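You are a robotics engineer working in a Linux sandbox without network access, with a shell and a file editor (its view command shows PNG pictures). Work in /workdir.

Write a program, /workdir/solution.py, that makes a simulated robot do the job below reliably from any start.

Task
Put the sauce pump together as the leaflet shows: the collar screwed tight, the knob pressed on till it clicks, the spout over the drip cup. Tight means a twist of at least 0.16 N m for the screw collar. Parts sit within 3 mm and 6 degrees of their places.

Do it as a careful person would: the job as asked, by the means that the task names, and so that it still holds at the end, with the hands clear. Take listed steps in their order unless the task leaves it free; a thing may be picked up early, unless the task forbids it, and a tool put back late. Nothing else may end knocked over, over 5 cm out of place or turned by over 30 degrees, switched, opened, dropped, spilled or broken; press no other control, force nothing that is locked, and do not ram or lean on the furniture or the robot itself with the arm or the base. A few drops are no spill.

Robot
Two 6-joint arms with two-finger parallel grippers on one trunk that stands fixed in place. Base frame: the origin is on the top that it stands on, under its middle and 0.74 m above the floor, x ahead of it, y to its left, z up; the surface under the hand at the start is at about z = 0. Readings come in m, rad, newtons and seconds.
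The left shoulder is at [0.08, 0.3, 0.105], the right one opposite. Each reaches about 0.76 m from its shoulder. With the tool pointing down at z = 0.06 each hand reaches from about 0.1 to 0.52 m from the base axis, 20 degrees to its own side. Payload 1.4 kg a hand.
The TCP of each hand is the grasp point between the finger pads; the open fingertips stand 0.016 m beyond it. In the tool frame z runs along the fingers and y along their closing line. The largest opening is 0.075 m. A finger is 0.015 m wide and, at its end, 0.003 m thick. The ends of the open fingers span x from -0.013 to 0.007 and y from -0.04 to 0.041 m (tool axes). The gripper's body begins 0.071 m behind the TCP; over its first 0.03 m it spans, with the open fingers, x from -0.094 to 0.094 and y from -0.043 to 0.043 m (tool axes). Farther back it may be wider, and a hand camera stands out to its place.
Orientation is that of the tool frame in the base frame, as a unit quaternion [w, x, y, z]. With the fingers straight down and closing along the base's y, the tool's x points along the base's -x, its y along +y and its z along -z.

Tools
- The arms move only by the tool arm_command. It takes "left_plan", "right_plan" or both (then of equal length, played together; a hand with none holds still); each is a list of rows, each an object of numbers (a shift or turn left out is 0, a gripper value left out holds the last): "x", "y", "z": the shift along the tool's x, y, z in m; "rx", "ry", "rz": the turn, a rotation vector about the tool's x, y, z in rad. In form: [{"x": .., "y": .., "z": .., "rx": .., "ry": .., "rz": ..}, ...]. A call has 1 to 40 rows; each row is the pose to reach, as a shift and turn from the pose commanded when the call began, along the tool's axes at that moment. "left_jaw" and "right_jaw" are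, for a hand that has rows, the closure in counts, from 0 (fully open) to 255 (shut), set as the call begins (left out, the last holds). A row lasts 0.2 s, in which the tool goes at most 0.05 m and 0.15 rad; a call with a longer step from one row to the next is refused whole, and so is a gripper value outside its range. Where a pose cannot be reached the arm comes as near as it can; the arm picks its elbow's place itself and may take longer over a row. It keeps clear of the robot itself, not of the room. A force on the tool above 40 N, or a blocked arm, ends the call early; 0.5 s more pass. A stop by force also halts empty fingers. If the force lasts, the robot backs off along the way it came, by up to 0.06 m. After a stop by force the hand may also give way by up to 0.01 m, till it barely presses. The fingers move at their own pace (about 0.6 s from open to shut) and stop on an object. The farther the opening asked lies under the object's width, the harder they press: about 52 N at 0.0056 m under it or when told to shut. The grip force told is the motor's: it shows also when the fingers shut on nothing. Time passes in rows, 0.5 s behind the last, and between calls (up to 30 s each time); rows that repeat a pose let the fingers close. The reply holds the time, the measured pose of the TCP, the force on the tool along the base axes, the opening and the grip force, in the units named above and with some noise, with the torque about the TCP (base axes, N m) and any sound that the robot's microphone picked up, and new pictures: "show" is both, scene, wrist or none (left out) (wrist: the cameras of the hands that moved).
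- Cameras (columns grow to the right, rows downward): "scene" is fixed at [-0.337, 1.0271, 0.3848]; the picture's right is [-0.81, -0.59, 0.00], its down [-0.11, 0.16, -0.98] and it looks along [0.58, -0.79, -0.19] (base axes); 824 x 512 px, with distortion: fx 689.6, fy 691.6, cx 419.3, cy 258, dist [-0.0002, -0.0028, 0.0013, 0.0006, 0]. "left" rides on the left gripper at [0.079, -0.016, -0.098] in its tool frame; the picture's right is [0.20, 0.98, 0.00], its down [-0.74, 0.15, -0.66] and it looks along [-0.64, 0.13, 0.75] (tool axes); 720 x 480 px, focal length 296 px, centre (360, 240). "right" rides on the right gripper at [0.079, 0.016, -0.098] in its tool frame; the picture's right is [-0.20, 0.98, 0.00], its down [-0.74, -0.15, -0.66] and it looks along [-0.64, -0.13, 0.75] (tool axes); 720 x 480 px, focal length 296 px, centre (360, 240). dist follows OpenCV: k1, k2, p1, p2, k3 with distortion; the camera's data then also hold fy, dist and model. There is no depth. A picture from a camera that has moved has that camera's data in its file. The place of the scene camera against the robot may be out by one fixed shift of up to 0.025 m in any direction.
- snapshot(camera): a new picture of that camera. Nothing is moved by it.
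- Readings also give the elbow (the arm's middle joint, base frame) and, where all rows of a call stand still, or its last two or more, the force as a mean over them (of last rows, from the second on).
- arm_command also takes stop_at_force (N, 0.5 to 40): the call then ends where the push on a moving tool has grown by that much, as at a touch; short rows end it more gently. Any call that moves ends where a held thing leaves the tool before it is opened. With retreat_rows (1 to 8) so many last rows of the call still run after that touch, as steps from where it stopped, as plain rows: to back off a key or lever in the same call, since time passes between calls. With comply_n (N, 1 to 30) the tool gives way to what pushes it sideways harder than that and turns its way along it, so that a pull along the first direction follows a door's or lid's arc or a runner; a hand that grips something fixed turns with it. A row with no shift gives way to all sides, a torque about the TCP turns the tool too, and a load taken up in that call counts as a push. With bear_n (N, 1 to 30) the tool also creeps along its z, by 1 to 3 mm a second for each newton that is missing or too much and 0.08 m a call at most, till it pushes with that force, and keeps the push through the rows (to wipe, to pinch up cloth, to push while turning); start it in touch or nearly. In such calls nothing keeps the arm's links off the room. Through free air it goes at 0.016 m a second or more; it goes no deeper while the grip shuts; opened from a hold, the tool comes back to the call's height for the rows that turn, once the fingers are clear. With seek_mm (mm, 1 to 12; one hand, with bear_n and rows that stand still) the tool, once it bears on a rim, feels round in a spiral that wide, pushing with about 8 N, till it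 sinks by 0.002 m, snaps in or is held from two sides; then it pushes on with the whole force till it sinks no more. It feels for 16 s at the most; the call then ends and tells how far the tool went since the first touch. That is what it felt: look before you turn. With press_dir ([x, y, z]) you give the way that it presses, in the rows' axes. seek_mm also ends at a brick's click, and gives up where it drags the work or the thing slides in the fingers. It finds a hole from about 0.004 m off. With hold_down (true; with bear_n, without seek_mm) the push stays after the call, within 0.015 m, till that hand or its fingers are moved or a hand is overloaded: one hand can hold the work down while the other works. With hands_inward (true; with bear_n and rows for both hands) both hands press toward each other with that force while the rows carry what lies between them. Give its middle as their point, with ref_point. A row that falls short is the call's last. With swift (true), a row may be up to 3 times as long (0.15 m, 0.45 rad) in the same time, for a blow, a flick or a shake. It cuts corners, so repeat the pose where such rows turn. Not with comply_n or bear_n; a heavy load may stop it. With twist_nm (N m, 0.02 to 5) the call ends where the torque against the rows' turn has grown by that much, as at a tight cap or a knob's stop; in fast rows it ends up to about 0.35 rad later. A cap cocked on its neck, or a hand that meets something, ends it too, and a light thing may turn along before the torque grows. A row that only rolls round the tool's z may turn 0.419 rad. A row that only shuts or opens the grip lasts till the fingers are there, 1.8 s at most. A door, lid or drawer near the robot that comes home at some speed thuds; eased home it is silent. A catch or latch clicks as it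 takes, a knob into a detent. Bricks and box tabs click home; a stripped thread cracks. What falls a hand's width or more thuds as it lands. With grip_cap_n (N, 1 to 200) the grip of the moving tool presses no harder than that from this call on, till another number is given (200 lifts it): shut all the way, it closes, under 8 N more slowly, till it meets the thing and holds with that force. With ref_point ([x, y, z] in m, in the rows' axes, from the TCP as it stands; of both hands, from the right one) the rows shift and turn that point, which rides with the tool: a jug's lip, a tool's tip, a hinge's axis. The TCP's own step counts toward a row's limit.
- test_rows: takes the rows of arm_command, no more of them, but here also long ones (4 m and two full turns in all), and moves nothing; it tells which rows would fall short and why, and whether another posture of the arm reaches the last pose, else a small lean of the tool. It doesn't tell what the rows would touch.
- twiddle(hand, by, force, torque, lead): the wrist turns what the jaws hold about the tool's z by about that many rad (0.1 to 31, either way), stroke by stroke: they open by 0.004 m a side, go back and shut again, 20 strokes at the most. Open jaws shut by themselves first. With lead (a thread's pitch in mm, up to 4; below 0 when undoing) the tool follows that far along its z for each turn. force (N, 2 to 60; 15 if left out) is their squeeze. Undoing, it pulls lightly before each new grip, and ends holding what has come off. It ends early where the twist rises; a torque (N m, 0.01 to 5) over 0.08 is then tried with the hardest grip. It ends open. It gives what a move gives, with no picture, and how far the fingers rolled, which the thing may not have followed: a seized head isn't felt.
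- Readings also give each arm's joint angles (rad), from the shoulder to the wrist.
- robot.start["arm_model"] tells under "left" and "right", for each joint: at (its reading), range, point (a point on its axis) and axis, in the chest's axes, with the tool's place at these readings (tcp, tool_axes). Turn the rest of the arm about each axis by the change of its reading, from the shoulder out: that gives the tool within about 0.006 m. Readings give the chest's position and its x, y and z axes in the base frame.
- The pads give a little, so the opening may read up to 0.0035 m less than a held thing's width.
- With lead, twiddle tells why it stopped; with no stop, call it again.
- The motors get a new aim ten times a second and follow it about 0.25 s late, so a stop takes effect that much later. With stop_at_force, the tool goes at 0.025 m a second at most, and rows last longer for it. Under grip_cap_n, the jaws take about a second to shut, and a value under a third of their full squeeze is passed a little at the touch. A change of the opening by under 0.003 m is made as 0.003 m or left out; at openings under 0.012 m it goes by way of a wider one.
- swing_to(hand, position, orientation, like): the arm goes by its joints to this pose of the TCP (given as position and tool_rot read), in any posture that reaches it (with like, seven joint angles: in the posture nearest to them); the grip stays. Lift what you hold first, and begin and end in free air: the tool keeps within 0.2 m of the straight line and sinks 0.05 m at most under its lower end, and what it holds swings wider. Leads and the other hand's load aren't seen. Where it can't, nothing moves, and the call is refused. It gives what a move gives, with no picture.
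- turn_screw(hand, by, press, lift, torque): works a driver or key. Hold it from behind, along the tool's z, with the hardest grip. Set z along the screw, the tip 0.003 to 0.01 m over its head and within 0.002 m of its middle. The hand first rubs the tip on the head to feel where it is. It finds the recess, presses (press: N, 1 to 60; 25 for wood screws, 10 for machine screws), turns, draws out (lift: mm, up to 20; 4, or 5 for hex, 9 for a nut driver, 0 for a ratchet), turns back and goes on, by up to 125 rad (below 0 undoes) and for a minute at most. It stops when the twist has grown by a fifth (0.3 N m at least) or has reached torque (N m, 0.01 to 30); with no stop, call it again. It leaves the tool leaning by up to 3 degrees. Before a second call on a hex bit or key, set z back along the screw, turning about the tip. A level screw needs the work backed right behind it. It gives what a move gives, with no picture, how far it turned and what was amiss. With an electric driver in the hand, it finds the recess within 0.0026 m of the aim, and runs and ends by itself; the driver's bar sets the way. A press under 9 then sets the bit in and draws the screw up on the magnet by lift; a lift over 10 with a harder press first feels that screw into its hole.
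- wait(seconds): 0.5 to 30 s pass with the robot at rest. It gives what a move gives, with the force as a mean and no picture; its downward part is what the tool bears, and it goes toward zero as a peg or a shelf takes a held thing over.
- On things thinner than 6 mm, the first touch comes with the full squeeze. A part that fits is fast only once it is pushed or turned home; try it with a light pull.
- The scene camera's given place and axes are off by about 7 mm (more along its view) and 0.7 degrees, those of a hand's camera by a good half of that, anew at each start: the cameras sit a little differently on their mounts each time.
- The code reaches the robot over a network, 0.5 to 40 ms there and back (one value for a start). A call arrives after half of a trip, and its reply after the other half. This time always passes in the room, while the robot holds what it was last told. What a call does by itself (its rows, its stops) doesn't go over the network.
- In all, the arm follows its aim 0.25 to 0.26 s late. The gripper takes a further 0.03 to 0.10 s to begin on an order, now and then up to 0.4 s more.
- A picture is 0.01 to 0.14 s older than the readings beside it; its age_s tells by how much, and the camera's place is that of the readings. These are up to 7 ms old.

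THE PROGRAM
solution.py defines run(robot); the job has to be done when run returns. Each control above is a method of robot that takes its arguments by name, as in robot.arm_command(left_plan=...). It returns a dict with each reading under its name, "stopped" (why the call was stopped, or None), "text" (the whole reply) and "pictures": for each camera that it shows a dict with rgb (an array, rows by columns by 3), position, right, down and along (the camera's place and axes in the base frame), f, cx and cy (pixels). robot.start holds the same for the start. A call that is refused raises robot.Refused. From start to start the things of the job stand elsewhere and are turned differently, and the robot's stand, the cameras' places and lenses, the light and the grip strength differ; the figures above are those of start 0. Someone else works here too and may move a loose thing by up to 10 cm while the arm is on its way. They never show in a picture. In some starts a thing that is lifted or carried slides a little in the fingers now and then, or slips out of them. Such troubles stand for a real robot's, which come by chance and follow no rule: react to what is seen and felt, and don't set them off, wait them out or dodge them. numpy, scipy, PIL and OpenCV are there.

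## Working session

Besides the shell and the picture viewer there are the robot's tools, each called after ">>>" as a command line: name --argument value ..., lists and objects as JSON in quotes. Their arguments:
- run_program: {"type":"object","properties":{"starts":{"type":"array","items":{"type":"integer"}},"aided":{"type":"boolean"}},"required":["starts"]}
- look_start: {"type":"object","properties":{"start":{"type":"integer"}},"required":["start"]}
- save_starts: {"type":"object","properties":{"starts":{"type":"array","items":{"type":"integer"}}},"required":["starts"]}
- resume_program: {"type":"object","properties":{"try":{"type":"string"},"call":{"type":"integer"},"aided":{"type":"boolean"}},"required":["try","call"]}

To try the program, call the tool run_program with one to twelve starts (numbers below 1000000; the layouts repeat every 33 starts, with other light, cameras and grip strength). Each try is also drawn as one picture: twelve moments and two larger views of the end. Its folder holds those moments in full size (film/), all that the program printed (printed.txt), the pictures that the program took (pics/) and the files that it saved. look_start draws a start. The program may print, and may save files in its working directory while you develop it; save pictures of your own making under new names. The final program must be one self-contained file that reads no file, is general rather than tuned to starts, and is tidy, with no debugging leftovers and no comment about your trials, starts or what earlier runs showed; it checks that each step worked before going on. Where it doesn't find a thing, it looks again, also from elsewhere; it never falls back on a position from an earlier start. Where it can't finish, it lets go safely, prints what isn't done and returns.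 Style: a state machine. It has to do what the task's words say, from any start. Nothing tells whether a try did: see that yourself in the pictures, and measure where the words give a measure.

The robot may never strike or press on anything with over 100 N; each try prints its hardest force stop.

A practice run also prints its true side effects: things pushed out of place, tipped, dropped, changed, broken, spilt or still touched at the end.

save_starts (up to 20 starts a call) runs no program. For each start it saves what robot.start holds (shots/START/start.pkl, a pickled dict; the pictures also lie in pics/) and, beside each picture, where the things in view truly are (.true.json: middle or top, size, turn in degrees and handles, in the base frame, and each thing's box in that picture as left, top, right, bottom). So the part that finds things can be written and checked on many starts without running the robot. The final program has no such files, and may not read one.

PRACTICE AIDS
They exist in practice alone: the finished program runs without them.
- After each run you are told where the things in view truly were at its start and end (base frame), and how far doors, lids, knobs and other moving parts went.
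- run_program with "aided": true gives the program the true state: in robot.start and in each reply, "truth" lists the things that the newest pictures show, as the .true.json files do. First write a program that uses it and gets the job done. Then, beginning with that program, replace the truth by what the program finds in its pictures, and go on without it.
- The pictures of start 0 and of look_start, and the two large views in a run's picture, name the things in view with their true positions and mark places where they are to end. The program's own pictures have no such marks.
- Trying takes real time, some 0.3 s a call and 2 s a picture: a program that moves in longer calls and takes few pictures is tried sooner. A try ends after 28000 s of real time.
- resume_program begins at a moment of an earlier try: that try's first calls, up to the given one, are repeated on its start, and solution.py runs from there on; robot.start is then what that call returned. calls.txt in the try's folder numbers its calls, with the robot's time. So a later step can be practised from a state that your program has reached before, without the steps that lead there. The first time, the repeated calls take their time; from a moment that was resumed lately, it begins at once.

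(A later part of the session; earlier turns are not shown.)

```bash
cd /workdir/dev/src; cat a_geometry.py b_shape.py c_models.py
```

```text
import contextlib
import functools
import itertools

import cv2
import numpy as np
from scipy.spatial import ConvexHull
from scipy.spatial.transform import Rotation

# ---------------------------------------------------------------------------
# Geometry. Poses are 4x4 matrices; a twist is (shift, turn about the origin).
# ---------------------------------------------------------------------------

MM = 0.001
DEG = np.pi / 180
EX, EY, EZ = np.eye(3)


def unit(v):
    return v / (np.linalg.norm(v, axis=-1, keepdims=True) + 1e-12)


def skew(v):
    return np.array([[0, -v[2], v[1]], [v[2], 0, -v[0]], [-v[1], v[0], 0]])


def turn(vector):
    """The rotation matrix of a rotation vector."""
    return cv2.Rodrigues(np.asarray(vector, float))[0]


def turn_vector(matrix):
    return Rotation.from_matrix(matrix).as_rotvec()


def about(axis, angle):
    """Rotation matrices about one axis by an angle or an array of angles."""
    k = skew(axis)
    angle = np.asarray(angle, float)[..., None, None]
    return np.eye(3) + np.sin(angle) * k + (1 - np.cos(angle)) * (k @ k)


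def pose(place=(0, 0, 0), rotation=np.eye(3)):
    place = np.asarray(place, float)
    matrix = np.zeros(np.broadcast_shapes(place.shape[:-1], rotation.shape[:-2]) + (4, 4))
    matrix[..., :3, :3], matrix[..., :3, 3], matrix[..., 3, 3] = rotation, place, 1
    return matrix


def inverse(matrix):
    back = np.swapaxes(matrix[..., :3, :3], -1, -2)
    return pose(-(back @ matrix[..., :3, 3:])[..., 0], back)


def moved(matrix, points):
    """Points (n, 3) carried by one pose or by a stack of poses."""
    return points @ np.swapaxes(matrix[..., :3, :3], -1, -2) + matrix[..., None, :3, 3]


def shifted(matrix, shift):
    return pose(shift) @ matrix


def upright(x, y, z=0.0, yaw=0.0):
    return pose((x, y, z), about(EZ, yaw))


def yaw_of(matrix):
    return np.arctan2(matrix[1, 0], matrix[0, 0])


def wrapped(angle, period=2 * np.pi):
    return (angle + period / 2) % period - period / 2


def nudged(matrix, step):
    """A pose after a small step (shift, turn) along its own axes."""
    return matrix @ pose(step[:3], turn(step[3:]))


def step_between(a, b):
    relative = inverse(a) @ b
    return np.r_[relative[:3, 3], turn_vector(relative[:3, :3])]


def adjoint(matrix):
    """Maps a step along a pose's own axes to a twist in the outer frame."""
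    rotation = matrix[:3, :3]
    return np.block([[rotation, skew(matrix[:3, 3]) @ rotation], [np.zeros((3, 3)), rotation]])


def between(a, b, count):
    """Poses on the straight way from a to b, without a."""
    part = np.arange(1, count + 1)[:, None] / count
    turns = Rotation.from_rotvec(part * step_between(a, b)[3:]).as_matrix()
    return pose(a[:3, 3] + part * (b[:3, 3] - a[:3, 3]), a[:3, :3] @ turns)


# ---------------------------------------------------------------------------
# Kinematics of the two arms, which mirror each other.
# ---------------------------------------------------------------------------

SIDES = {"left": 1, "right": -1}
JOINT_LOW = np.array([-2.583, -1.536, 0.035, -1.536, 0.035, -2.059])
JOINT_HIGH = np.array([3.019, 2.059, 3.054, 1.536, 3.107, 2.059])
JOINT_SQUARE = np.array([0, 0, np.pi / 2, 0, np.pi / 2, 0])
TOOL_DOWN = np.diag([-1.0, 1.0, -1.0])


def tool_rotation(heading, tilt):
    """The tool pointing down, leant by tilt toward heading, with level fingers."""
    return about(EZ, heading) @ about(EY, -np.asarray(tilt)) @ TOOL_DOWN


class Chain:
    """One arm, described in the posture with the upper arm up and the rest level."""

    def __init__(self, side):
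        self.sign = s = SIDES[side]
        self.root = np.array([0.06, 0.3 * s, 0.105])
        self.points = self.root + np.array([[0, 0, 0], [0.02, 0, 0], [0.02, 0, 0.264], [0.265, 0, 0.324],
                                            [0.339, 0, 0.324], [0.339, 0, 0.324]])
        self.axes = np.array([-s * EZ, EY, EY, EY, s * EZ, -s * EX])
        self.tool = pose(self.root + [0.5053, 0, 0.28], about(EY, np.pi / 2))

    def links(self, q):
        """How each link has moved from the square posture, for joint angles (..., 6)."""
        links, total = [], np.eye(4)
        for i, (point, axis) in enumerate(zip(self.points, self.axes)):
            rotation = about(axis, q[..., i] - JOINT_SQUARE[i])
            total = total @ pose(point - rotation @ point, rotation)
            links.append(total)
        return links

    def forward(self, q):
        return self.links(q)[-1] @ self.tool

    def twists(self, q):
        """The twist that each joint gives the tool, as columns."""
        columns = []
        for link, point, axis in zip(self.links(q), self.points, self.axes):
            way = link[:3, :3] @ axis
            columns.append(np.r_[skew(link[:3, :3] @ point + link[:3, 3]) @ way, way])
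        return np.array(columns).T

    def joints(self, tool):
        """Joint angles for tool poses (..., 4, 4); not-a-number beyond the arm's length."""
        rotation = tool[..., :3, :3]
        wrist = tool[..., :3, 3] - 0.044 * rotation[..., 0] - 0.1663 * rotation[..., 2] - self.root
        swing = np.arctan2(wrist[..., 1], wrist[..., 0])
        local = about(EZ, -swing) @ rotation
        yaw = np.arcsin(np.clip(local[..., 1, 2], -1, 1))
        pitch = wrapped(np.arctan2(-local[..., 2, 2], local[..., 0, 2]) - np.pi / 2) + np.pi / 2
        rest = about(EZ, -yaw) @ about(EY, -pitch) @ local
        roll = np.arctan2(rest[..., 2, 1], rest[..., 1, 1])
        out = np.hypot(wrist[..., 0], wrist[..., 1]) - 0.02 - 0.074 * np.cos(pitch)
        up = wrist[..., 2] + 0.074 * np.sin(pitch)
        upper, fore = 0.264, np.hypot(0.245, 0.06)
        cosine = (out ** 2 + up ** 2 - upper ** 2 - fore ** 2) / (2 * upper * fore)
        bend = np.arccos(np.where(np.abs(cosine) <= 1, cosine, np.nan))
        shoulder = np.arctan2(out, up) - np.arctan2(fore * np.sin(bend), upper + fore * np.cos(bend))
        elbow = bend + np.arctan2(0.06, 0.245)
        return np.stack([-self.sign * swing, shoulder, elbow, pitch - shoulder - elbow + np.pi / 2,
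                         np.pi / 2 + self.sign * yaw, -self.sign * roll], -1)


def joint_room(q):
    """How far the joint that is nearest to its end is from it; below zero if out of reach."""
    return np.nan_to_num(np.minimum(q - JOINT_LOW, JOINT_HIGH - q).min(-1), nan=-1.0)




# ---------------------------------------------------------------------------
# Shapes: convex solids (for hiding and for clearance) and edges (for fitting).
# ---------------------------------------------------------------------------

class Shape:
    """A rigid body. It is drawn in millimetres and answers in metres."""

    def __init__(self):
        self._solids, self._edges, self.hulls = [], [], []

    def solid(self, corners, sign=1):
        """The convex hull of some corners; with sign -1 it is a hole in the other solids."""
        corners = np.asarray(corners, float) * MM
        hull = ConvexHull(corners)
        self._solids.append((hull.equations[np.unique(hull.equations.round(6) + 0.0, axis=0, return_index=True)[1]], sign))
        self.hulls.append(corners[hull.vertices])

    def edge(self, points, tangents, radius=0.0, slack=0.6, facing=np.zeros(3)):
        """Edge points. With a radius they are the axis of a rod, whose two outlines are the edges.

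        With facing, only that quarter of the rod is there: it is a rounded edge.
        """
        for signed in ((radius, -radius) if radius else (0.0,)):
            extra = np.tile([signed * MM, slack * MM, len(self._edges)], (len(points), 1))
            self._edges.append(np.c_[np.asarray(points) * MM, unit(np.asarray(tangents, float)),
                                     np.broadcast_to(unit(facing), (len(points), 3)), extra])

    def line(self, a, b, radius=0.0, trim=1.0, slack=0.6, facing=np.zeros(3)):
        a, b = np.array(a, float), np.array(b, float)
        length = np.linalg.norm(b - a)
        count = int(length / 1.5 + 0.37)
        if count:
            part = (trim + (np.arange(count) + 0.5) / count * (length - 2 * trim)) / length
            self.edge(a + part[:, None] * (b - a), np.tile(b - a, (count, 1)), radius, slack, facing)

    def loop(self, width, length, z, x=0.0, y=0.0, corner=0.0, blunt=0.0, up=1, sign=1, slack=0.6):
        """A level edge round a rectangle with round corners. It may be blunt, and then faces up or down."""
        middle, half = np.array([x, y, z - up * blunt]), np.array([width / 2 - corner, length / 2 - corner, 0])
        reach = corner - sign * blunt
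        count = int(reach * 1.05 + 0.37)
        for quarter in range(4):
            out, on = about(EZ, quarter * np.pi / 2)[:, :2].T
            self.line(middle + half * (out - on) + reach * out, middle + half * (out + on) + reach * out, blunt,
                      0.0 if corner else 1.0, slack, (sign * out + up * EZ) * blunt)
            if count > 0:
                ways = about(EZ, (np.arange(count) + 0.5) / count * np.pi / 2) @ out
                self.edge(middle + half * (out + on) + reach * ways, np.cross(EZ, ways), blunt, slack,
                          (sign * ways + up * EZ) * blunt)

    def box(self, width, length, low, high, x=0.0, y=0.0, sign=1, corner=0.0, blunt=(0.0, 0.0), edges="low high side"):
        """An upright box or, with sign -1, a hole. Its upright edges and its two ends may be rounded."""
        half, corners = np.array([width / 2 - corner, length / 2 - corner, 0]), []
        ways = about(EZ, np.arange(16) * np.pi / 8)[:, :, 0]
        for name, z, up, round_off in (("low", low, -1, blunt[0]), ("high", high, 1, blunt[1])):
            rims = [corner * ways + (z - up * round_off) * EZ, (corner - round_off) * ways + z * EZ] if sign > 0 else [
                1.02 * corner * ways + z * EZ]
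            corners += [rim + half * (i, j, 0) + (x, y, 0) for rim in rims for i in (-1, 1) for j in (-1, 1)]
            if name in edges:
                self.loop(width, length, z, x, y, corner, round_off, up, sign, 0.6 + round_off * (sign < 0))
        self.solid(np.concatenate(corners), sign)
        ways = np.array([(i, j, 0) for i in (-1, 1) for j in (-1, 1)] if half.any() else [(0, 0, 0)])
        for way in ways if "side" in edges else ():
            foot = half * way + (x, y, 0)
            self.line(foot + (low + blunt[0]) * EZ, foot + (high - blunt[1]) * EZ, corner, 0.5, facing=way * corner)

    def cylinder(self, radius, low, high, x=0.0, y=0.0, **options):
        self.box(2 * radius, 2 * radius, low, high, x, y, corner=radius, **options)

    def pipe(self, path, radius):
        """A round pipe along a path in the plane x = 0."""
        path = np.array(path, float)
        angle = np.arange(8) * np.pi / 4
        for a, b in zip(path, path[1:]):
            ring = 0.95 * radius * (np.outer(np.cos(angle), EX) + np.outer(np.sin(angle), np.cross(unit(b - a), EX)))
            self.solid(np.r_[a + ring, b + ring])
            self.line(a, b, radius=radius, trim=0.0, slack=1.5)

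    def done(self):
        self.planes = np.concatenate([planes for planes, _ in self._solids])
        self.firsts = np.cumsum([0] + [len(planes) for planes, _ in self._solids[:-1]])
        self.signs = np.array([sign for _, sign in self._solids])
        table = np.concatenate(self._edges) if self._edges else np.zeros((0, 12))
        self.points, self.tangents, self.facings = table[:, :3], table[:, 3:6], table[:, 6:9]
        self.radii, self.slacks, self.runs = table[:, 9:].T
        corners = np.concatenate(self.hulls)
        self.low, self.high = corners.min(0), corners.max(0)
        self.middle = (self.low + self.high) / 2
        self.reach = np.linalg.norm(corners - self.middle, axis=1).max()
        return self

    def outline(self, eye):
        """The edge points as seen from eye, in the shape's frame, and which of them are there."""
        sight, radii = eye - self.points, self.radii[:, None]
        sight -= (sight * self.tangents).sum(1, keepdims=True) * self.tangents
        distance = np.linalg.norm(sight, axis=1, keepdims=True) + 1e-9
        lean = np.clip(np.abs(radii) / distance, 0, 1)
        aside = np.cross(self.tangents, sight / distance) * np.sqrt(1 - lean ** 2)
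        normals = np.sign(radii) * aside + lean * sight / distance
        return self.points + np.abs(radii) * normals, ((normals - 0.707 * self.facings) * self.facings).sum(1) >= 0

    def material(self, points, eye):
        """How much material lies between each point and the eye."""
        way = eye - points
        rate = way @ self.planes[:, :3].T
        rate[rate == 0] = 1e-12
        cross = -(points @ self.planes[:, :3].T + self.planes[:, 3]) / rate
        enter = np.maximum.reduceat(np.where(rate < 0, cross, 0), self.firsts, axis=1).clip(0, 1)
        leave = np.minimum.reduceat(np.where(rate > 0, cross, 1), self.firsts, axis=1).clip(0, 1)
        return np.maximum(leave - enter, 0) @ self.signs * np.linalg.norm(way, axis=1)

    def distance(self, points):
        """A lower bound of each point's distance from the shape, its holes taken as filled."""
        each = np.maximum.reduceat(points @ self.planes[:, :3].T + self.planes[:, 3], self.firsts, axis=1)
        return each[:, self.signs > 0].min(1)


# ---------------------------------------------------------------------------
# The things of the job. Each stands on z = 0; +y is the pump's back.
# ---------------------------------------------------------------------------

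def base_shape():
    shape = Shape()
    shape.box(110, 210, 0, 12)
    for length, y, top, bevel in ((122, 30, 37, 3.5), (52, -66.7, 18.2, 3)):
        shape.box(68, length + 8, 12, top, y=y)
        shape.box(62, length + 2, 12, top, y=y, sign=-1, edges="")
        shape.loop(64, length + 4, top, y=y)
        shape.loop(60, length, top - bevel, y=y, slack=2.5)
    shape.loop(60, 122, 12, y=30)
    return shape.done()


def cup_shape():
    shape = Shape()
    shape.box(58, 49.6, 0, 19.6, corner=5.5, blunt=(2.7, 0.8))
    shape.box(54.2, 45.8, 3, 19.6, sign=-1, corner=3.2, blunt=(0, 0.8), edges="high")
    return shape.done()


def jar_shape():
    shape = Shape()
    shape.box(58, 119.8, 0, 100, corner=4.2, blunt=(1, 0.8))
    shape.box(53, 114.8, 3, 100, sign=-1, corner=2.6, edges="high")
    return shape.done()


def lid_shape():
    shape = Shape()
    shape.box(58, 120, 8, 14)
    shape.box(49.7, 111.5, 0, 8, edges="low side")
    shape.box(34.8, 34.8, 0, 14, y=22, sign=-1, edges="low high")
    shape.box(17.7, 17.7, 0, 14, y=-34, sign=-1, edges="low high")
    return shape.done()


def barrel_shape():
    shape = Shape()
    shape.cylinder(15.6, 0, 76, blunt=(1, 0), edges="low side")
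    shape.box(33, 33, 76, 86, edges="low side")
    shape.cylinder(24, 86, 92)
    shape.cylinder(15.5, 92, 104)
    shape.cylinder(12.3, 3, 104, sign=-1, edges="high")
    return shape.done()


def ball_shape():
    shape, k = Shape(), np.arange(30)
    z = (k + 0.5) / 30
    ways = np.c_[np.sqrt(1 - z * z) * np.cos(2.4 * k), np.sqrt(1 - z * z) * np.sin(2.4 * k), z]
    shape.solid(np.r_[ways, -ways] * 7.6 + 8 * EZ)
    shape.edge(np.tile(8 * EZ, (30, 1)), ways, 7.75)
    return shape.done()


def spring_shape():
    shape = Shape()
    shape.cylinder(11.3, 0.7, 61.3)
    shape.cylinder(9.3, 0.7, 61.3, sign=-1, edges="low high")
    return shape.done()


def plunger_shape():
    shape = Shape()
    shape.cylinder(11.85, 0, 13.2, blunt=(1, 0))
    shape.cylinder(5, 13.2, 82.7, edges="low side")
    shape.cylinder(3.45, 82.7, 85, edges="high")
    return shape.done()


def bush_shape(radius, height, bore):
    shape = Shape()
    shape.cylinder(radius, 0, height)
    shape.cylinder(bore, 0, height, sign=-1, edges="high")
    return shape.done()


def knob_shape():
    shape = Shape()
    shape.cylinder(11.9, 0, 14, edges="low side")
    shape.cylinder(19.8, 14, 27, blunt=(2.3, 6.3))
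    return shape.done()


def spout_shape():
    shape, bend = Shape(), np.linspace(0, np.pi / 2, 4)
    shape.cylinder(6, 0, 76, edges="low side")
    shape.box(16, 16, 76, 86, edges="low side")
    shape.box(26, 26, 86, 91.6)
    over = [(0, 13 * np.cos(a) - 13, 119.3 + 13 * np.sin(a)) for a in bend]
    down = [(0, -51.5 - 13 * np.sin(a), 119.3 + 13 * np.cos(a)) for a in bend]
    shape.pipe([(0, 0, 91.6)] + over + down + [(0, -64.5, 111.5)], 6)
    shape.loop(12, 12, 111.5, y=-64.5, corner=6)
    return shape.done()


def holder_shape():
    shape = Shape()
    shape.box(200, 70, 0, 6.5)
    shape.cylinder(10.6, 6.5, 58, 75.4, 10.2)
    shape.cylinder(6.6, 6.5, 25.4)
    shape.cylinder(6.6, 6.5, 14.6, -70)
    return shape.done()


def leaflet_shape():
    def on_board(across, up):
        return across, -97 + up / 2, up * np.sqrt(0.75)

    shape = Shape()
    board = [on_board(across, up) for across in (-210, 210) for up in (0, 306)]
    shape.solid(board + [(-210, 97, 0), (210, 97, 0)])
    for up in (2, 100, 190, 280, 306):
        shape.line(on_board(-210, up), on_board(210, up), slack=5)
    for across in (-210, -121, 40, 210):
        shape.line(on_board(across, 10), on_board(across, 280), slack=5)
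    return shape.done()


def trunk_shape():
    """The trunk and the plates under the two arms."""
    shape = Shape()
    shape.cylinder(50, 0, 45, edges="")
    shape.cylinder(36, 45, 130, edges="")
    shape.pipe([(0, 0, 100), (-130, 0, 520)], 22)
    for y in (-300, 300):
        shape.solid(list(itertools.product((25, 95), (y - 101, y + 101), (0, 6))))
    return shape.done()


def finger_shape(sign):
    """One finger, with its pad in the plane y = 0 of the tool frame."""
    shape = Shape()
    waist = [(9, 0, -40), (-57, 0, -40), (9, 17, -40), (-57, 20, -40)]
    tip = [(x, y, 13.5) for x in (-6, 7) for y in (0, 3)]
    root = [(x, y, z) for x in (-94, 9) for y in (0, 25) for z in (-53, -63)]
    for corners in (tip + waist, waist + root):
        shape.solid(np.array(corners) * [1, sign, 1])
    return shape.done()


def palm_shape(sign):
    """The rail behind the fingers, and the outlines that the wide open fingers show to the camera."""
    shape = Shape()
    shape.solid(list(itertools.product((-96, 11), (-62, 62), (-61, -90))))
    for path in ([(-4.4, -37.4, 11.5), (-8.7, -37.4, 6.8), (-15.3, -37.5, -0.8), (-42.4, -37.9, -41.4)],
                 [(8.5, -39.8, 10), (9.5, -43.4, -15.4), (11, -56.5, -50.3)],
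                 [(-6.3, 37.6, 12.1), (-10.6, 37.5, 7.4), (-17.2, 37.4, -0.2), (-44.4, 37.1, -40.7)],
                 [(6.4, 40.8, 10.7), (7.2, 44.8, -14.6), (8, 58.6, -49.3)]):
        path = np.array(path) * [1, sign, 1]
        for a, b in zip(path, path[1:]):
            shape.line(a, b, trim=1.5, slack=500)
    return shape.done()


FINGERS = {sign: finger_shape(sign) for sign in (-1, 1)}
STANDING = np.eye(4)


def lying(length, radius, other_radius=None):
    """How a round part of some length rests on its side."""
    slope = np.arctan2((other_radius or radius) - radius, length)
    rotation = about(EX, slope - np.pi / 2)
    return pose(np.array([0, -length / 2, radius * np.cos(slope)]) * MM, rotation)


class Kind:
    """What is known of a thing beforehand.

    colour: its colour class. core: points of it that show this colour from all sides (mm).
    period: the turn about z after which it is the same again, 0 for a round thing.
    rests: its poses at rest on a flat top. decks: its own flat tops (width, length, y, z).
    roughness: how far off a fit of its shape may be (mm).
    """

    def __init__(self, shape, colour, core, period, rests=(STANDING,), decks=(), roughness=0.1):
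        self.shape, self.colour, self.core = shape, colour, np.array(core, float) * MM
        self.period, self.rests, self.decks = period * DEG, rests, np.array(decks, float) * MM
        self.roughness = roughness


KINDS = {
    "holder": Kind(holder_shape(), "teal", [(x, y, 6) for x in (-85, -35, 35, 90) for y in (-22, 22)], 360,
                   decks=[(200, 70, 0, 8)]),
    "lid": Kind(lid_shape(), "black", [(x, y, 12) for x in (-22, 22) for y in (-48, 0, 48)], 360,
                decks=[(58, 120, 0, 14)]),
    "base": Kind(base_shape(), "grey", [(0, y, 12) for y in (-70, 0, 70)], 360, decks=[(110, 210, 0, 12)]),
    "leaflet": Kind(leaflet_shape(), "printed", [(x, z * 0.577 - 97, z) for x in range(-175, 180, 25) for z in (45, 125)],
                    360, roughness=5.0),
    "knob": Kind(knob_shape(), "red", [(12, 0, 22), (-12, 0, 22), (0, 12, 22), (0, -12, 22)], 0),
    "ring": Kind(bush_shape(12.9, 13.5, 6.2), "yellow", [(8, 0, 9), (-8, 0, 9), (0, 8, 9), (0, -8, 9)], 0),
    "ball": Kind(ball_shape(), "red", [(0, 0, 8)], 0),
    "cup": Kind(cup_shape(), "black", [(x, y, 10) for x in (-19, 19) for y in (-15, 15)], 180),
    "collar": Kind(bush_shape(21, 17.4, 6.2), "black", [(12, 0, 12), (-12, 0, 12), (0, 12, 12), (0, -12, 12)], 0),
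    "jar": Kind(jar_shape(), "pale", [(0, y, 50) for y in (-40, 0, 40)], 180),
    "spout": Kind(spout_shape(), "grey", [(0, 0, 88), (0, -32, 132)], 360),
    "barrel": Kind(barrel_shape(), "grey", [(0, 0, 20), (0, 0, 60)], 90),
    "plunger": Kind(plunger_shape(), "grey", [(0, 0, 7), (0, 0, 40), (0, 0, 70)], 0),
    "spring": Kind(spring_shape(), "wiry", [(0, 0, z) for z in (8, 23, 39, 54)], 0, rests=(STANDING, lying(62, 11.5)),
                   roughness=0.4),
}
SOCKET = np.array([75.4, 10.2, 8]) * MM
```

```bash
cd /workdir/dev/src; cat d_picture.py e_belief.py
```

```text
# ---------------------------------------------------------------------------
# Pictures and the edges in them.
# ---------------------------------------------------------------------------

OPPONENTS = np.array([[0.3, 0.5, 0.2], [1.2, 0.6, -1.8], [1.2, -1.2, 0.0]], np.float32)
COLOURS = ("red", "yellow", "teal", "black", "grey", "pale")


def sample(image, places):
    """The image at places (n, m, 2), interpolated."""
    return cv2.remap(image, places.astype(np.float32), None, cv2.INTER_LINEAR, borderMode=cv2.BORDER_REPLICATE)


class Picture:
    """One picture of a hand's camera, with the readings of its moment."""

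    def __init__(self, data, arm):
        self.rgb = np.ascontiguousarray(data["rgb"][..., :3])
        self.focal = float(data["f"])
        self.centre = np.array([data["cx"], data["cy"]], float) - 0.5
        self.size = np.array(self.rgb.shape[1::-1])
        self.arm, self.opening = arm, arm.opening
        self.reading = arm.chain.joints(camera_pose(data) @ inverse(arm.mount))

    def project(self, local):
        return local[..., :2] / np.maximum(local[..., 2:], 1e-3) * self.focal + self.centre

    def inside(self, pixels, border=3):
        return ((pixels >= border) & (pixels <= self.size - 1 - border)).all(-1)

    def camera(self):
        return self.arm.camera_at(self.reading + self.arm.offsets)

    def cover(self, camera, placed_shapes):
        """The pixels that some shapes take up."""
        mask = np.zeros(self.rgb.shape[:2], np.uint8)
        for shape, place in placed_shapes:
            for hull in shape.hulls:
                local = moved(inverse(camera) @ place, hull)
                if (local[:, 2] > 0.01).any():
                    pixels = self.project(np.maximum(local, [-9, -9, 0.01]))
                    cv2.fillConvexPoly(mask, cv2.convexHull(np.rint(pixels).astype(np.int32)), 1)
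        return mask

    def hand(self):
        """Where the camera sees its own hand."""
        mask = self.cover(self.arm.true_mount(), self.arm.pieces(self.opening))
        return cv2.dilate(mask, np.ones((7, 7), np.uint8)) + cv2.erode(mask, np.ones((7, 7), np.uint8))

    @functools.lru_cache(maxsize=2)
    def gradients(self):
        """The gradients of the light's strength and colour, in units of the picture's own grain."""
        level = np.maximum(np.median(self.rgb[:180:4, ::4].reshape(-1, 3), axis=0), 30).astype(np.float32)
        tones = cv2.transform((self.rgb / level) ** 2, OPPONENTS)
        fine = np.dstack([cv2.GaussianBlur(tones[..., c], (0, 0), blur) for c, blur in enumerate((0.6, 1.0, 1.0))])
        fine -= cv2.GaussianBlur(tones, (0, 0), 3.5)
        around = 3.2 * np.sqrt(cv2.blur(cv2.blur(tones[..., :1], (15, 15)), (15, 15))[..., None].clip(0) + 0.05)
        gx, gy = (cv2.Scharr(fine, -1, dx, 1 - dx, scale=1 / 32) / around for dx in (1, 0))
        grain = np.percentile(np.abs(gx[:180:2, ::3]).reshape(-1, 3), 35, axis=0) * 2.2
        grain = np.maximum(np.maximum(grain, 0.7 * grain[0]), 0.0012).astype(np.float32)
        return gx / grain, gy / grain

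    def peaks(self, pixels, normals, reach):
        """The edges that cross each normal within reach: offsets and beliefs, both (n, m)."""
        offsets = np.arange(-reach - 1, reach + 1.01, 0.5)
        along = normals[:, None, ::-1] * [1, -1]
        places = pixels[:, None] + offsets[:, None] * normals[:, None]
        gx, gy = (sum(sample(g, places + k * along) for k in (-1.3, 0, 1.3)) / 3 for g in self.gradients())
        nx, ny = normals.astype(np.float32).T[..., None, None]
        across = np.linalg.norm(gx * nx + gy * ny, axis=2)
        askew = np.linalg.norm(gx * ny - gy * nx, axis=2)
        across = cv2.GaussianBlur(across, (3, 1), 0)
        before, here, after = across[:, :-2], across[:, 1:-1], across[:, 2:]
        strongest = cv2.dilate(across, np.ones((1, 11), np.uint8))[:, 1:-1] + 1e-6
        belief = here ** 4 / (here ** 4 + 3.0 ** 4) * np.minimum(1.6 * here / strongest, 1) ** 2
        belief *= (here > before) & (here >= after) & (askew[:, 1:-1] < 0.55 * here + 0.8)
        refined = 0.25 * (before - after) / np.minimum(before - 2 * here + after, -1e-6)
        best = np.argsort(-belief, axis=1)[:, :max(4, int(reach * 0.7))]
        return (np.take_along_axis(offsets[1:-1] + refined.clip(-0.5, 0.5), best, 1),
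                np.take_along_axis(belief, best, 1))

    def edge_pixels(self):
        """The pixels that lie on edges, and the edges' directions there."""
        gx, gy = self.gradients()
        cos = cv2.GaussianBlur((gx ** 2 - gy ** 2).sum(2), (0, 0), 0.8)
        sin = cv2.GaussianBlur(2 * (gx * gy).sum(2), (0, 0), 0.8)
        size, angle = np.sqrt(np.hypot(cos, sin)) * 50, np.arctan2(sin, cos) / 2
        dx, dy = (np.clip(size * f(angle), -3e4, 3e4).astype(np.int16) for f in (np.cos, np.sin))
        edges = cv2.Canny(dx, dy, 110, 190, L2gradient=True) * (self.hand == 0)
        _, labels, stats, _ = cv2.connectedComponentsWithStats(edges)
        rows, columns = np.nonzero((edges > 0) & (stats[labels, cv2.CC_STAT_AREA] >= 6))
        return np.c_[columns, rows], np.c_[-np.sin(angle[rows, columns]), np.cos(angle[rows, columns])]

    def colours(self):
        """Each pixel's number in COLOURS, judged against the picture's light parts."""
        logs = np.log(cv2.blur(self.rgb, (3, 3)).astype(np.float32) + 6)
        tones = cv2.transform(logs, np.float32([[0.3, 0.5, 0.2], [1, -1, 0], [0, 1, -1]]))
        some = tones[::6, ::6][self.hand[::6, ::6] == 0]
        light, red, yellow = cv2.split(tones - np.median(some[some[:, 0] >= np.percentile(some[:, 0], 40)], axis=0))
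        tests = [red > 0.5, yellow > 0.7, (red < -0.13) & (light > -1.3), light < -0.95, light < -0.17]
        return np.select(tests, range(len(tests)), len(tests)).astype(np.uint8)

    def features(self):
        """Distinct spots outside the hand: their rays in the camera's frame and their descriptors."""
        grey = cv2.cvtColor(self.rgb, cv2.COLOR_RGB2GRAY)
        grey = cv2.convertScaleAbs(grey, alpha=130 / max(np.median(grey[:150]), 1))
        free = (cv2.dilate(self.hand, np.ones((17, 17), np.uint8)) == 0).astype(np.uint8)
        spots, looks = cv2.SIFT_create(900, contrastThreshold=0.015).detectAndCompute(grey, free)
        if not spots:
            return np.zeros((0, 3)), np.zeros((0, 128), np.float32)
        flat = (np.array([spot.pt for spot in spots]) - 0.25 - self.centre) / self.focal
        return unit(np.c_[flat, np.ones(len(flat))]), np.sqrt(looks / looks.sum(1, keepdims=True))


def camera_pose(data):
    axes = np.array([data["right"], data["down"], data["along"]], float).T
    return pose(data["position"], turn(turn_vector(axes)))


# ---------------------------------------------------------------------------
# Belief: one Kalman filter over the errors of both arms and the poses of all things.
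# ---------------------------------------------------------------------------

OFFSETS, PLAY, MOUNT, FOOT = (slice(k, k + 6) for k in (0, 6, 12, 18))
STATES = 24 * len(SIDES) + 6 * len(KINDS)
PLAY_SPREAD = np.array([2.2, 1.6, 2.2, 2.2, 2.0, 2.0]) * 1e-3
ERROR_SPREAD = np.r_[np.array([0.6, 0.6, 0.7, 2.5, 2, 2.5]) * DEG, PLAY_SPREAD, np.array([2.4, 2, 4.5]) * MM,
                     [0.33 * DEG] * 3, np.array([15, 5, 4]) * MM, np.array([0.25, 0.4, 0.01]) * DEG]
SAG = np.r_[np.array([0, 0.45, 0.65]) * DEG, np.zeros(17), 1.5 * MM, 0, -DEG, 0]
DRIFT_PER_RADIAN = np.array([0.6, 0.8, 0.8, 1.6, 1.6, 1.2]) * 1e-3


def spread(shift, turn_degrees):
    """The covariance of a step, from its spreads in millimetres and degrees."""
    return np.diag(np.r_[np.broadcast_to(shift, 3) * MM, np.broadcast_to(turn_degrees, 3) * DEG] ** 2)


def carried(place, doubt):
    """A doubt given along a carrier's axes, along those of a thing at some place on it."""
    matrix = adjoint(inverse(place))
    return matrix @ doubt @ matrix.T


def tool_reading(reply, side):
    w, x, y, z = reply[f"{side}_tool_rot"]
    return pose(reply[f"{side}_position"], Rotation.from_quat([x, y, z, w]).as_matrix())


class Arm:
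    """An arm's readings, and the errors that part them from where it truly is."""

    def __init__(self, side, first, start):
        self.side, self.chain, self.states = side, Chain(side), np.arange(first, first + 24)
        self.error, self.palm = SAG.copy(), palm_shape(SIDES[side])
        self.offsets = self.error[OFFSETS]
        self.mount = inverse(tool_reading(start, side)) @ camera_pose(start["pictures"][side])
        self.read(start)
        self.aim, self.aim_known, self.sag, self.sides = self.reading, False, np.zeros(6), np.zeros(6)

    def read(self, reply):
        self.reading = self.chain.joints(tool_reading(reply, self.side))
        self.opening = reply[f"{self.side}_opening"]

    def foot(self):
        return nudged(pose(self.chain.root), self.error[FOOT]) @ pose(-self.chain.root)

    def true_mount(self):
        return nudged(self.mount, self.error[MOUNT])

    def tool_at(self, q):
        return self.foot() @ self.chain.forward(q)

    def camera_at(self, q):
        return self.tool_at(q) @ self.true_mount()

    def joints_for(self, tool):
        return self.chain.joints(inverse(self.foot()) @ tool)

    def joints(self):
        return self.reading + self.offsets + self.error[PLAY]

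    def world(self):
        return self.tool_at(self.joints())

    def twist(self, q=None, camera=False):
        """How the states move the tool or the camera."""
        q = self.joints() if q is None else q
        matrix = np.zeros((6, STATES))
        matrix[:, self.states[OFFSETS]] = matrix[:, self.states[PLAY]] = adjoint(self.foot()) @ self.chain.twists(q)
        matrix[:, self.states[FOOT]] = adjoint(self.foot() @ pose(self.chain.root))
        if camera:
            matrix[:, self.states[MOUNT]] = adjoint(self.camera_at(q))
        return matrix

    def pieces(self, opening):
        """The hand's shapes and their poses in the tool frame."""
        return [(self.palm, np.eye(4))] + [(shape, pose(sign * opening / 2 * EY)) for sign, shape in FINGERS.items()]


class Body:
    """A thing and its pose on what carries it: the table (None), another thing or a hand."""

    def __init__(self, name, shape, states=(), kind=None):
        self.name, self.shape, self.states, self.kind = name, shape, np.array(states, int), kind
        self.carrier = self.pose = None
        self.misses = 0

    def world(self):
        return self.pose if self.carrier is None else self.carrier.world() @ self.pose

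    def twist(self):
        matrix = np.zeros((6, STATES)) if self.carrier is None else self.carrier.twist()
        matrix[:, self.states] = adjoint(self.world())[:, :len(self.states)]
        return matrix

    def known(self):
        return self.pose is not None and (not isinstance(self.carrier, Body) or self.carrier.known())

    def rests_on(self, other):
        return self.carrier is other or (isinstance(self.carrier, Body) and self.carrier.rests_on(other))


class Edges:
    """The visible edge points of a shape in a picture, and how a step of the shape moves them."""

    def __init__(self, picture, camera, shape, place, screens, spacing=2.5):
        relative = inverse(camera) @ place
        points, there = shape.outline(inverse(relative)[:3, 3])
        local = moved(relative, points)
        pixels = picture.project(local)
        keep = np.flatnonzero(there & (local[:, 2] > 0.04) & picture.inside(pixels, 5))
        cells = (pixels[keep] / spacing).astype(int) @ [1, 1000] + 1000000 * shape.runs[keep].astype(int)
        keep = keep[np.unique(cells, return_index=True)[1]]
        if shape is not picture.arm.palm:
            keep = keep[picture.hand[pixels[keep, 1].astype(int), pixels[keep, 0].astype(int)] != 1]
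        material = np.zeros(len(keep))
        for other, where in [(shape, place)] + screens:
            back = inverse(where)
            targets, eye = moved(back @ place, points[keep]), (back @ camera)[:3, 3]
            ways = unit(targets - eye)
            near = np.linalg.norm(np.cross(other.middle - eye, ways), axis=1) < other.reach
            if near.any():
                material[near] += other.material(targets[near], eye)
        keep = keep[material < shape.slacks[keep]]
        local, tangents = local[keep], shape.tangents[keep] @ relative[:3, :3].T
        flat = local[:, :2] / local[:, 2:]
        self.pixels, self.count = pixels[keep], len(keep)
        self.normals = unit((tangents[:, :2] - flat * tangents[:, 2:])[:, ::-1] * [1, -1])
        pull = np.c_[self.normals, -(self.normals * flat).sum(1)] * picture.focal / local[:, 2:] @ relative[:3, :3]
        self.jacobian = np.c_[pull, np.cross(points[keep], pull)]

    def weights(self):
        """Edges that lie too near to another to be told apart count little."""
        apart = self.pixels[:, None] - self.pixels
        across = np.abs((apart * self.normals[:, None]).sum(2))
        beside = (across > 0.5) & (across < 2.5) & ((apart ** 2).sum(2) < 10)
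        return np.where((beside & (np.abs(self.normals @ self.normals.T) > 0.9)).any(1), 0.15, 1.0)


class Fit:
    """A shape fitted to one picture, within a given doubt of where it was thought to be."""

    def __init__(self, picture, camera, shape, place, screens, doubt):
        self.step, self.count, self.quality = np.zeros(6), 0, 0.0
        self.information, self.pull = np.zeros((6, 6)), np.zeros(6)
        root = np.linalg.cholesky(doubt + spread(0.01, 0.01))
        for attempt in range(3):
            start = self.step
            edges = Edges(picture, camera, shape, nudged(place, start), screens)
            if edges.count < 8:
                self.count = 0
                return
            vague = np.percentile(np.linalg.norm(edges.jacobian @ root, axis=1), 80) if attempt == 0 else 0.0
            offsets, beliefs = picture.peaks(edges.pixels, edges.normals, int(np.clip(3 * vague + 3, 6, 26)))
            offsets = offsets + (edges.jacobian @ start)[:, None]
            if vague > 0.9:
                self.step = self.search(edges.jacobian, offsets, beliefs, root, vague)
            self.settle(edges, offsets, beliefs, root)
            if np.abs(edges.jacobian @ (self.step - start)).mean() < 1.2:
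                break

    @staticmethod
    def search(jacobian, offsets, beliefs, root, vague):
        """The step that lays most points on edges, by sampling ever more narrowly."""
        some = slice(None, None, len(jacobian) // 110 + 1)
        moves, offsets, beliefs = (np.float32(a[some]) for a in (jacobian @ root, offsets, beliefs))
        random, mean, width = np.random.default_rng(0), np.zeros(6), 1.2 * np.eye(6)
        for tolerance in np.geomspace(np.clip(vague, 2.5, 5), 1.8, 3 if vague < 2.5 else 6):
            tries = np.float32(mean + random.normal(size=(260, 6)) @ width.T)
            misses = (offsets - (tries @ moves.T)[..., None]) / np.float32(tolerance)
            scores = (beliefs * np.maximum(1 - misses ** 2, 0)).max(2).sum(1) - 0.8 * (tries ** 2).sum(1)
            best = tries[np.argsort(-scores)[:16]]
            mean, width = best[:8].mean(0), np.linalg.cholesky(1.3 * np.cov(best.T) + 1e-3 * np.eye(6))
        return root @ mean

    def settle(self, edges, offsets, beliefs, root):
        jacobian, weights, prior = edges.jacobian, edges.weights(), np.linalg.inv(root @ root.T)
        for width in (1.3, 1.3, 1.0, 1.0, 0.8, 0.8, 0.7):
            misses = offsets - (jacobian @ self.step)[:, None]
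            shares = beliefs * np.exp(-0.5 * (misses / width) ** 2)
            total = shares.sum(1) + 1e-9
            weighted = jacobian.T * (weights * total / (total + 0.15))
            self.information, self.pull = weighted @ jacobian, weighted @ ((shares * offsets).sum(1) / total)
            self.step = np.linalg.solve(self.information + prior, self.pull)
        hits = [(beliefs * np.exp(-0.5 * ((misses + aside) / 0.9) ** 2)).max(1) @ weights / weights.sum()
                for aside in (0, -4.5, -2.8, 2.8, 4.5)]
        self.count, self.quality = weights.sum(), hits[0] - np.mean(hits[1:])


class Belief:
    def __init__(self, start):
        self.arms = {side: Arm(side, 24 * k, start) for k, side in enumerate(SIDES)}
        self.bodies = {name: Body(name, kind.shape, 48 + 6 * k + np.arange(6), kind)
                       for k, (name, kind) in enumerate(KINDS.items())}
        self.covariance = np.diag(np.r_[ERROR_SPREAD, ERROR_SPREAD, np.zeros(STATES - 48)] ** 2)
        for arm in self.arms.values():
            at_tool, as_read = adjoint(inverse(arm.world())) @ arm.twist(), np.diag([(4 * MM) ** -2] * 3 + [0] * 3)
            miss = step_between(arm.world(), arm.chain.forward(arm.reading))
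            self.fuse(at_tool, as_read, as_read @ miss, np.zeros((6, 6)))

    def known(self):
        return [body for body in self.bodies.values() if body.known()]

    def other(self, arm):
        return next(each for each in self.arms.values() if each is not arm)

    def held(self, arm):
        return next((body for body in self.known() if body.carrier is arm), None)

    def saved(self):
        return (self.covariance.copy(), [arm.error.copy() for arm in self.arms.values()],
                [(body.carrier, body.pose) for body in self.bodies.values()])

    def restore(self, saved):
        self.covariance = saved[0].copy()
        for arm, error in zip(self.arms.values(), saved[1]):
            arm.error[:] = error
        for body, (carrier, place) in zip(self.bodies.values(), saved[2]):
            body.carrier, body.pose = carrier, place

    def reset(self, states, covariance):
        self.covariance[states], self.covariance[:, states] = 0, 0
        self.covariance[np.ix_(states, states)] = covariance

    def put(self, body, carrier, place, doubt):
        """Say anew where a thing is on its carrier."""
        body.carrier, body.pose, body.misses = carrier, place, 0
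        self.reset(body.states, doubt)

    def loosen(self, body, doubt):
        self.covariance[np.ix_(body.states, body.states)] += doubt

    def hand_over(self, body, carrier):
        """A thing stays where it is, but from now on it rides on another carrier."""
        change, place = np.eye(STATES), body.world()
        change[body.states] = self.doubt(body, 0 if carrier is None else carrier.twist())[0]
        body.carrier, body.pose = carrier, place if carrier is None else inverse(carrier.world()) @ place
        self.covariance = change @ self.covariance @ change.T

    def centre(self, body, point):
        """The fingers have shut on a thing: a point of it has come to lie midway between them."""
        across = body.pose[1, :3]
        self.loosen(body, carried(body.pose, spread([0.5, 2.5, 0.2], [1.0, 0.7, 0.7])))
        row = np.r_[across, np.cross(point, across)] / (0.25 * MM)
        self.fuse(np.eye(STATES)[body.states], np.outer(row, row),
                  -row * moved(body.pose, point[None])[0, 1] / (0.25 * MM), np.zeros((6, 6)))

    def fade(self, states, kept, doubt):
        self.covariance[states] *= kept
        self.covariance[:, states] *= kept
        self.covariance[np.ix_(states, states)] += (1 - kept ** 2) * doubt

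    def jolted(self, body, seat, play, kept=0.7):
        """A seated part may have moved within its play."""
        body.pose = nudged(seat, kept * step_between(seat, body.pose))
        self.fade(body.states, kept, play)

    def stirred(self, arm, travel=0.0, kept=0.0):
        """An arm has moved: its joints lie anew in their play, and it bends a little differently."""
        arm.error[PLAY] *= kept
        self.fade(arm.states[PLAY], kept, np.diag(PLAY_SPREAD ** 2))
        self.covariance[arm.states[OFFSETS], arm.states[OFFSETS]] += DRIFT_PER_RADIAN ** 2 * travel

    def shift(self, step):
        for arm in self.arms.values():
            arm.error += step[arm.states]
        for body in self.known():
            body.pose = nudged(body.pose, step[body.states])

    def fuse(self, matrix, information, pull, noise):
        """Take in what was measured of matrix @ states, given in information form."""
        reach = self.covariance @ matrix.T
        gain = reach @ np.linalg.inv(np.eye(6) + information @ (matrix @ reach + noise))
        self.shift(gain @ pull)
        self.covariance -= gain @ information @ reach.T
        self.covariance = (self.covariance + self.covariance.T) / 2

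    def doubt(self, body, other_twist):
        """The covariance of a thing's pose against something else, along the thing's own axes."""
        matrix = adjoint(inverse(body.world())) @ (body.twist() - other_twist)
        return matrix, matrix @ self.covariance @ matrix.T

    def screens(self, picture, tool, without):
        """All that may hide a thing in this picture."""
        return ([(body.shape, body.world()) for body in self.known() if body is not without]
                + [(shape, tool @ place) for shape, place in picture.arm.pieces(picture.opening)])

    def fit(self, picture, body, leeways=()):
        """Fit one thing to a picture of the arm's present posture, and learn from it if it is there.

        Leeways are further doubts, ever wider, which are granted where the thing fits better for them.
        """
        arm = picture.arm
        camera, place = arm.camera_at(arm.joints()), body.world()
        matrix, doubt = self.doubt(body, arm.twist(camera=True))
        sight = body.shape.middle - (inverse(place) @ camera)[:3, 3]
        roughness = body.kind.roughness if body.kind else 0.3
        noise = spread(roughness, 0.1 + roughness / 4)
        noise[:3, :3] += 0.004 ** 2 * np.outer(sight, sight)
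        scene = picture, camera, body.shape, place, self.screens(picture, arm.world(), body)
        fit, granted = Fit(*scene, doubt + noise), 0.0
        for leeway in leeways:
            other = Fit(*scene, doubt + noise + leeway)
            surprise = other.step @ np.linalg.solve(doubt + noise, other.step)
            if other.count >= 20 and other.quality > 1.25 * fit.quality + 0.05 and surprise > 16:
                fit, granted = other, leeway
            if fit.quality > 2 * good_quality(body.name):
                break
        fit.good = fit.count >= 12 and fit.quality > good_quality(body.name)
        body.misses = 0 if fit.good else body.misses + (fit.count > 50 and fit.quality < 0.07)
        if fit.good:
            self.loosen(body, granted)
            self.fuse(matrix, fit.information, fit.pull, noise)
        return fit

    def review(self, picture, body):
        """Fit a thing to a picture that was taken earlier, from another posture."""
        arm, reading = picture.arm, picture.arm.reading
        self.stirred(arm, 0.05)
        arm.reading = picture.reading
        fit = self.fit(picture, body)
        arm.reading = reading
        self.stirred(arm)
        return fit

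    def observe_fingers(self, picture):
        """The wide open fingers show how the camera sits on the hand."""
        fingers = Body("fingers", picture.arm.palm)
        fingers.carrier, fingers.pose = picture.arm, np.eye(4)
        return self.fit(picture, fingers)

    def calibrate(self, pictures):
        """Find the arms' errors from the spots that pairs of pictures have in common."""
        features, pairs = [picture.features() for picture in pictures], []
        for i, j in itertools.combinations(range(len(pictures)), 2):
            (rays_i, looks_i), (rays_j, looks_j) = features[i], features[j]
            if min(len(rays_i), len(rays_j)) < 8 or pictures[i].camera()[:3, 2] @ pictures[j].camera()[:3, 2] < 0.4:
                continue
            alike = looks_i @ looks_j.T
            partners, rows = alike.argmax(1), np.arange(len(alike))
            second, first = np.partition(alike, -2, axis=1)[:, -2:].T
            sure = (alike.argmax(0)[partners] == rows) & (first > 0.9) & (1 - first < 0.6 * (1 - second))
            if sure.sum() >= 8:
                pairs.append((i, j, rays_i[sure], rays_j[partners[sure]]))
        prior, total = np.linalg.inv(self.covariance[:48, :48]), np.zeros(48)
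        for width in (25, 25, 12, 12, 6, 6, 3, 3, 1.5, 1.5, 1, 1):
            cameras = [picture.camera() for picture in pictures]
            twists = [p.arm.twist(p.reading + p.arm.offsets, camera=True)[:, :48] for p in pictures]
            information, pull = prior.copy(), -prior @ total
            for i, j, rays_i, rays_j in pairs:
                a, b = rays_i @ cameras[i][:3, :3].T, rays_j @ cameras[j][:3, :3].T
                line = cameras[j][:3, 3] - cameras[i][:3, 3]
                normal, both = np.cross(line, a), np.cross(a, b)
                scale = pictures[i].focal / np.sqrt((normal ** 2 + np.cross(line, b) ** 2).sum(1) + 1e-5)
                misses = (normal * b).sum(1) * scale
                jacobian = np.c_[both, np.cross(cameras[j][:3, 3], both) + np.cross(b, normal)] * scale[:, None]
                weighted = jacobian.T / (1 + (misses / width) ** 2) ** 2 / width ** 2
                plays = np.c_[twists[i][:, pictures[i].arm.states[PLAY]], twists[j][:, pictures[j].arm.states[PLAY]]]
                damping = np.linalg.inv(np.eye(6) + weighted @ jacobian @ (plays * 6e-5 @ plays.T))
                matrix = twists[j] - twists[i]
                matrix[:, [*range(6, 12), *range(30, 36)]] = 0
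                information += matrix.T @ damping @ weighted @ jacobian @ matrix
                pull -= matrix.T @ damping @ weighted @ misses
            step = np.linalg.solve(information, pull)
            total += step
            self.shift(np.r_[step, np.zeros(STATES - 48)])
        self.covariance[:48, :48] = np.linalg.inv(prior + (information - prior) / 3)


def good_quality(name):
    return {"spring": 0.17, "base": 0.2, "spout": 0.2, "plunger": 0.22, "barrel": 0.22}.get(name, 0.25)
```

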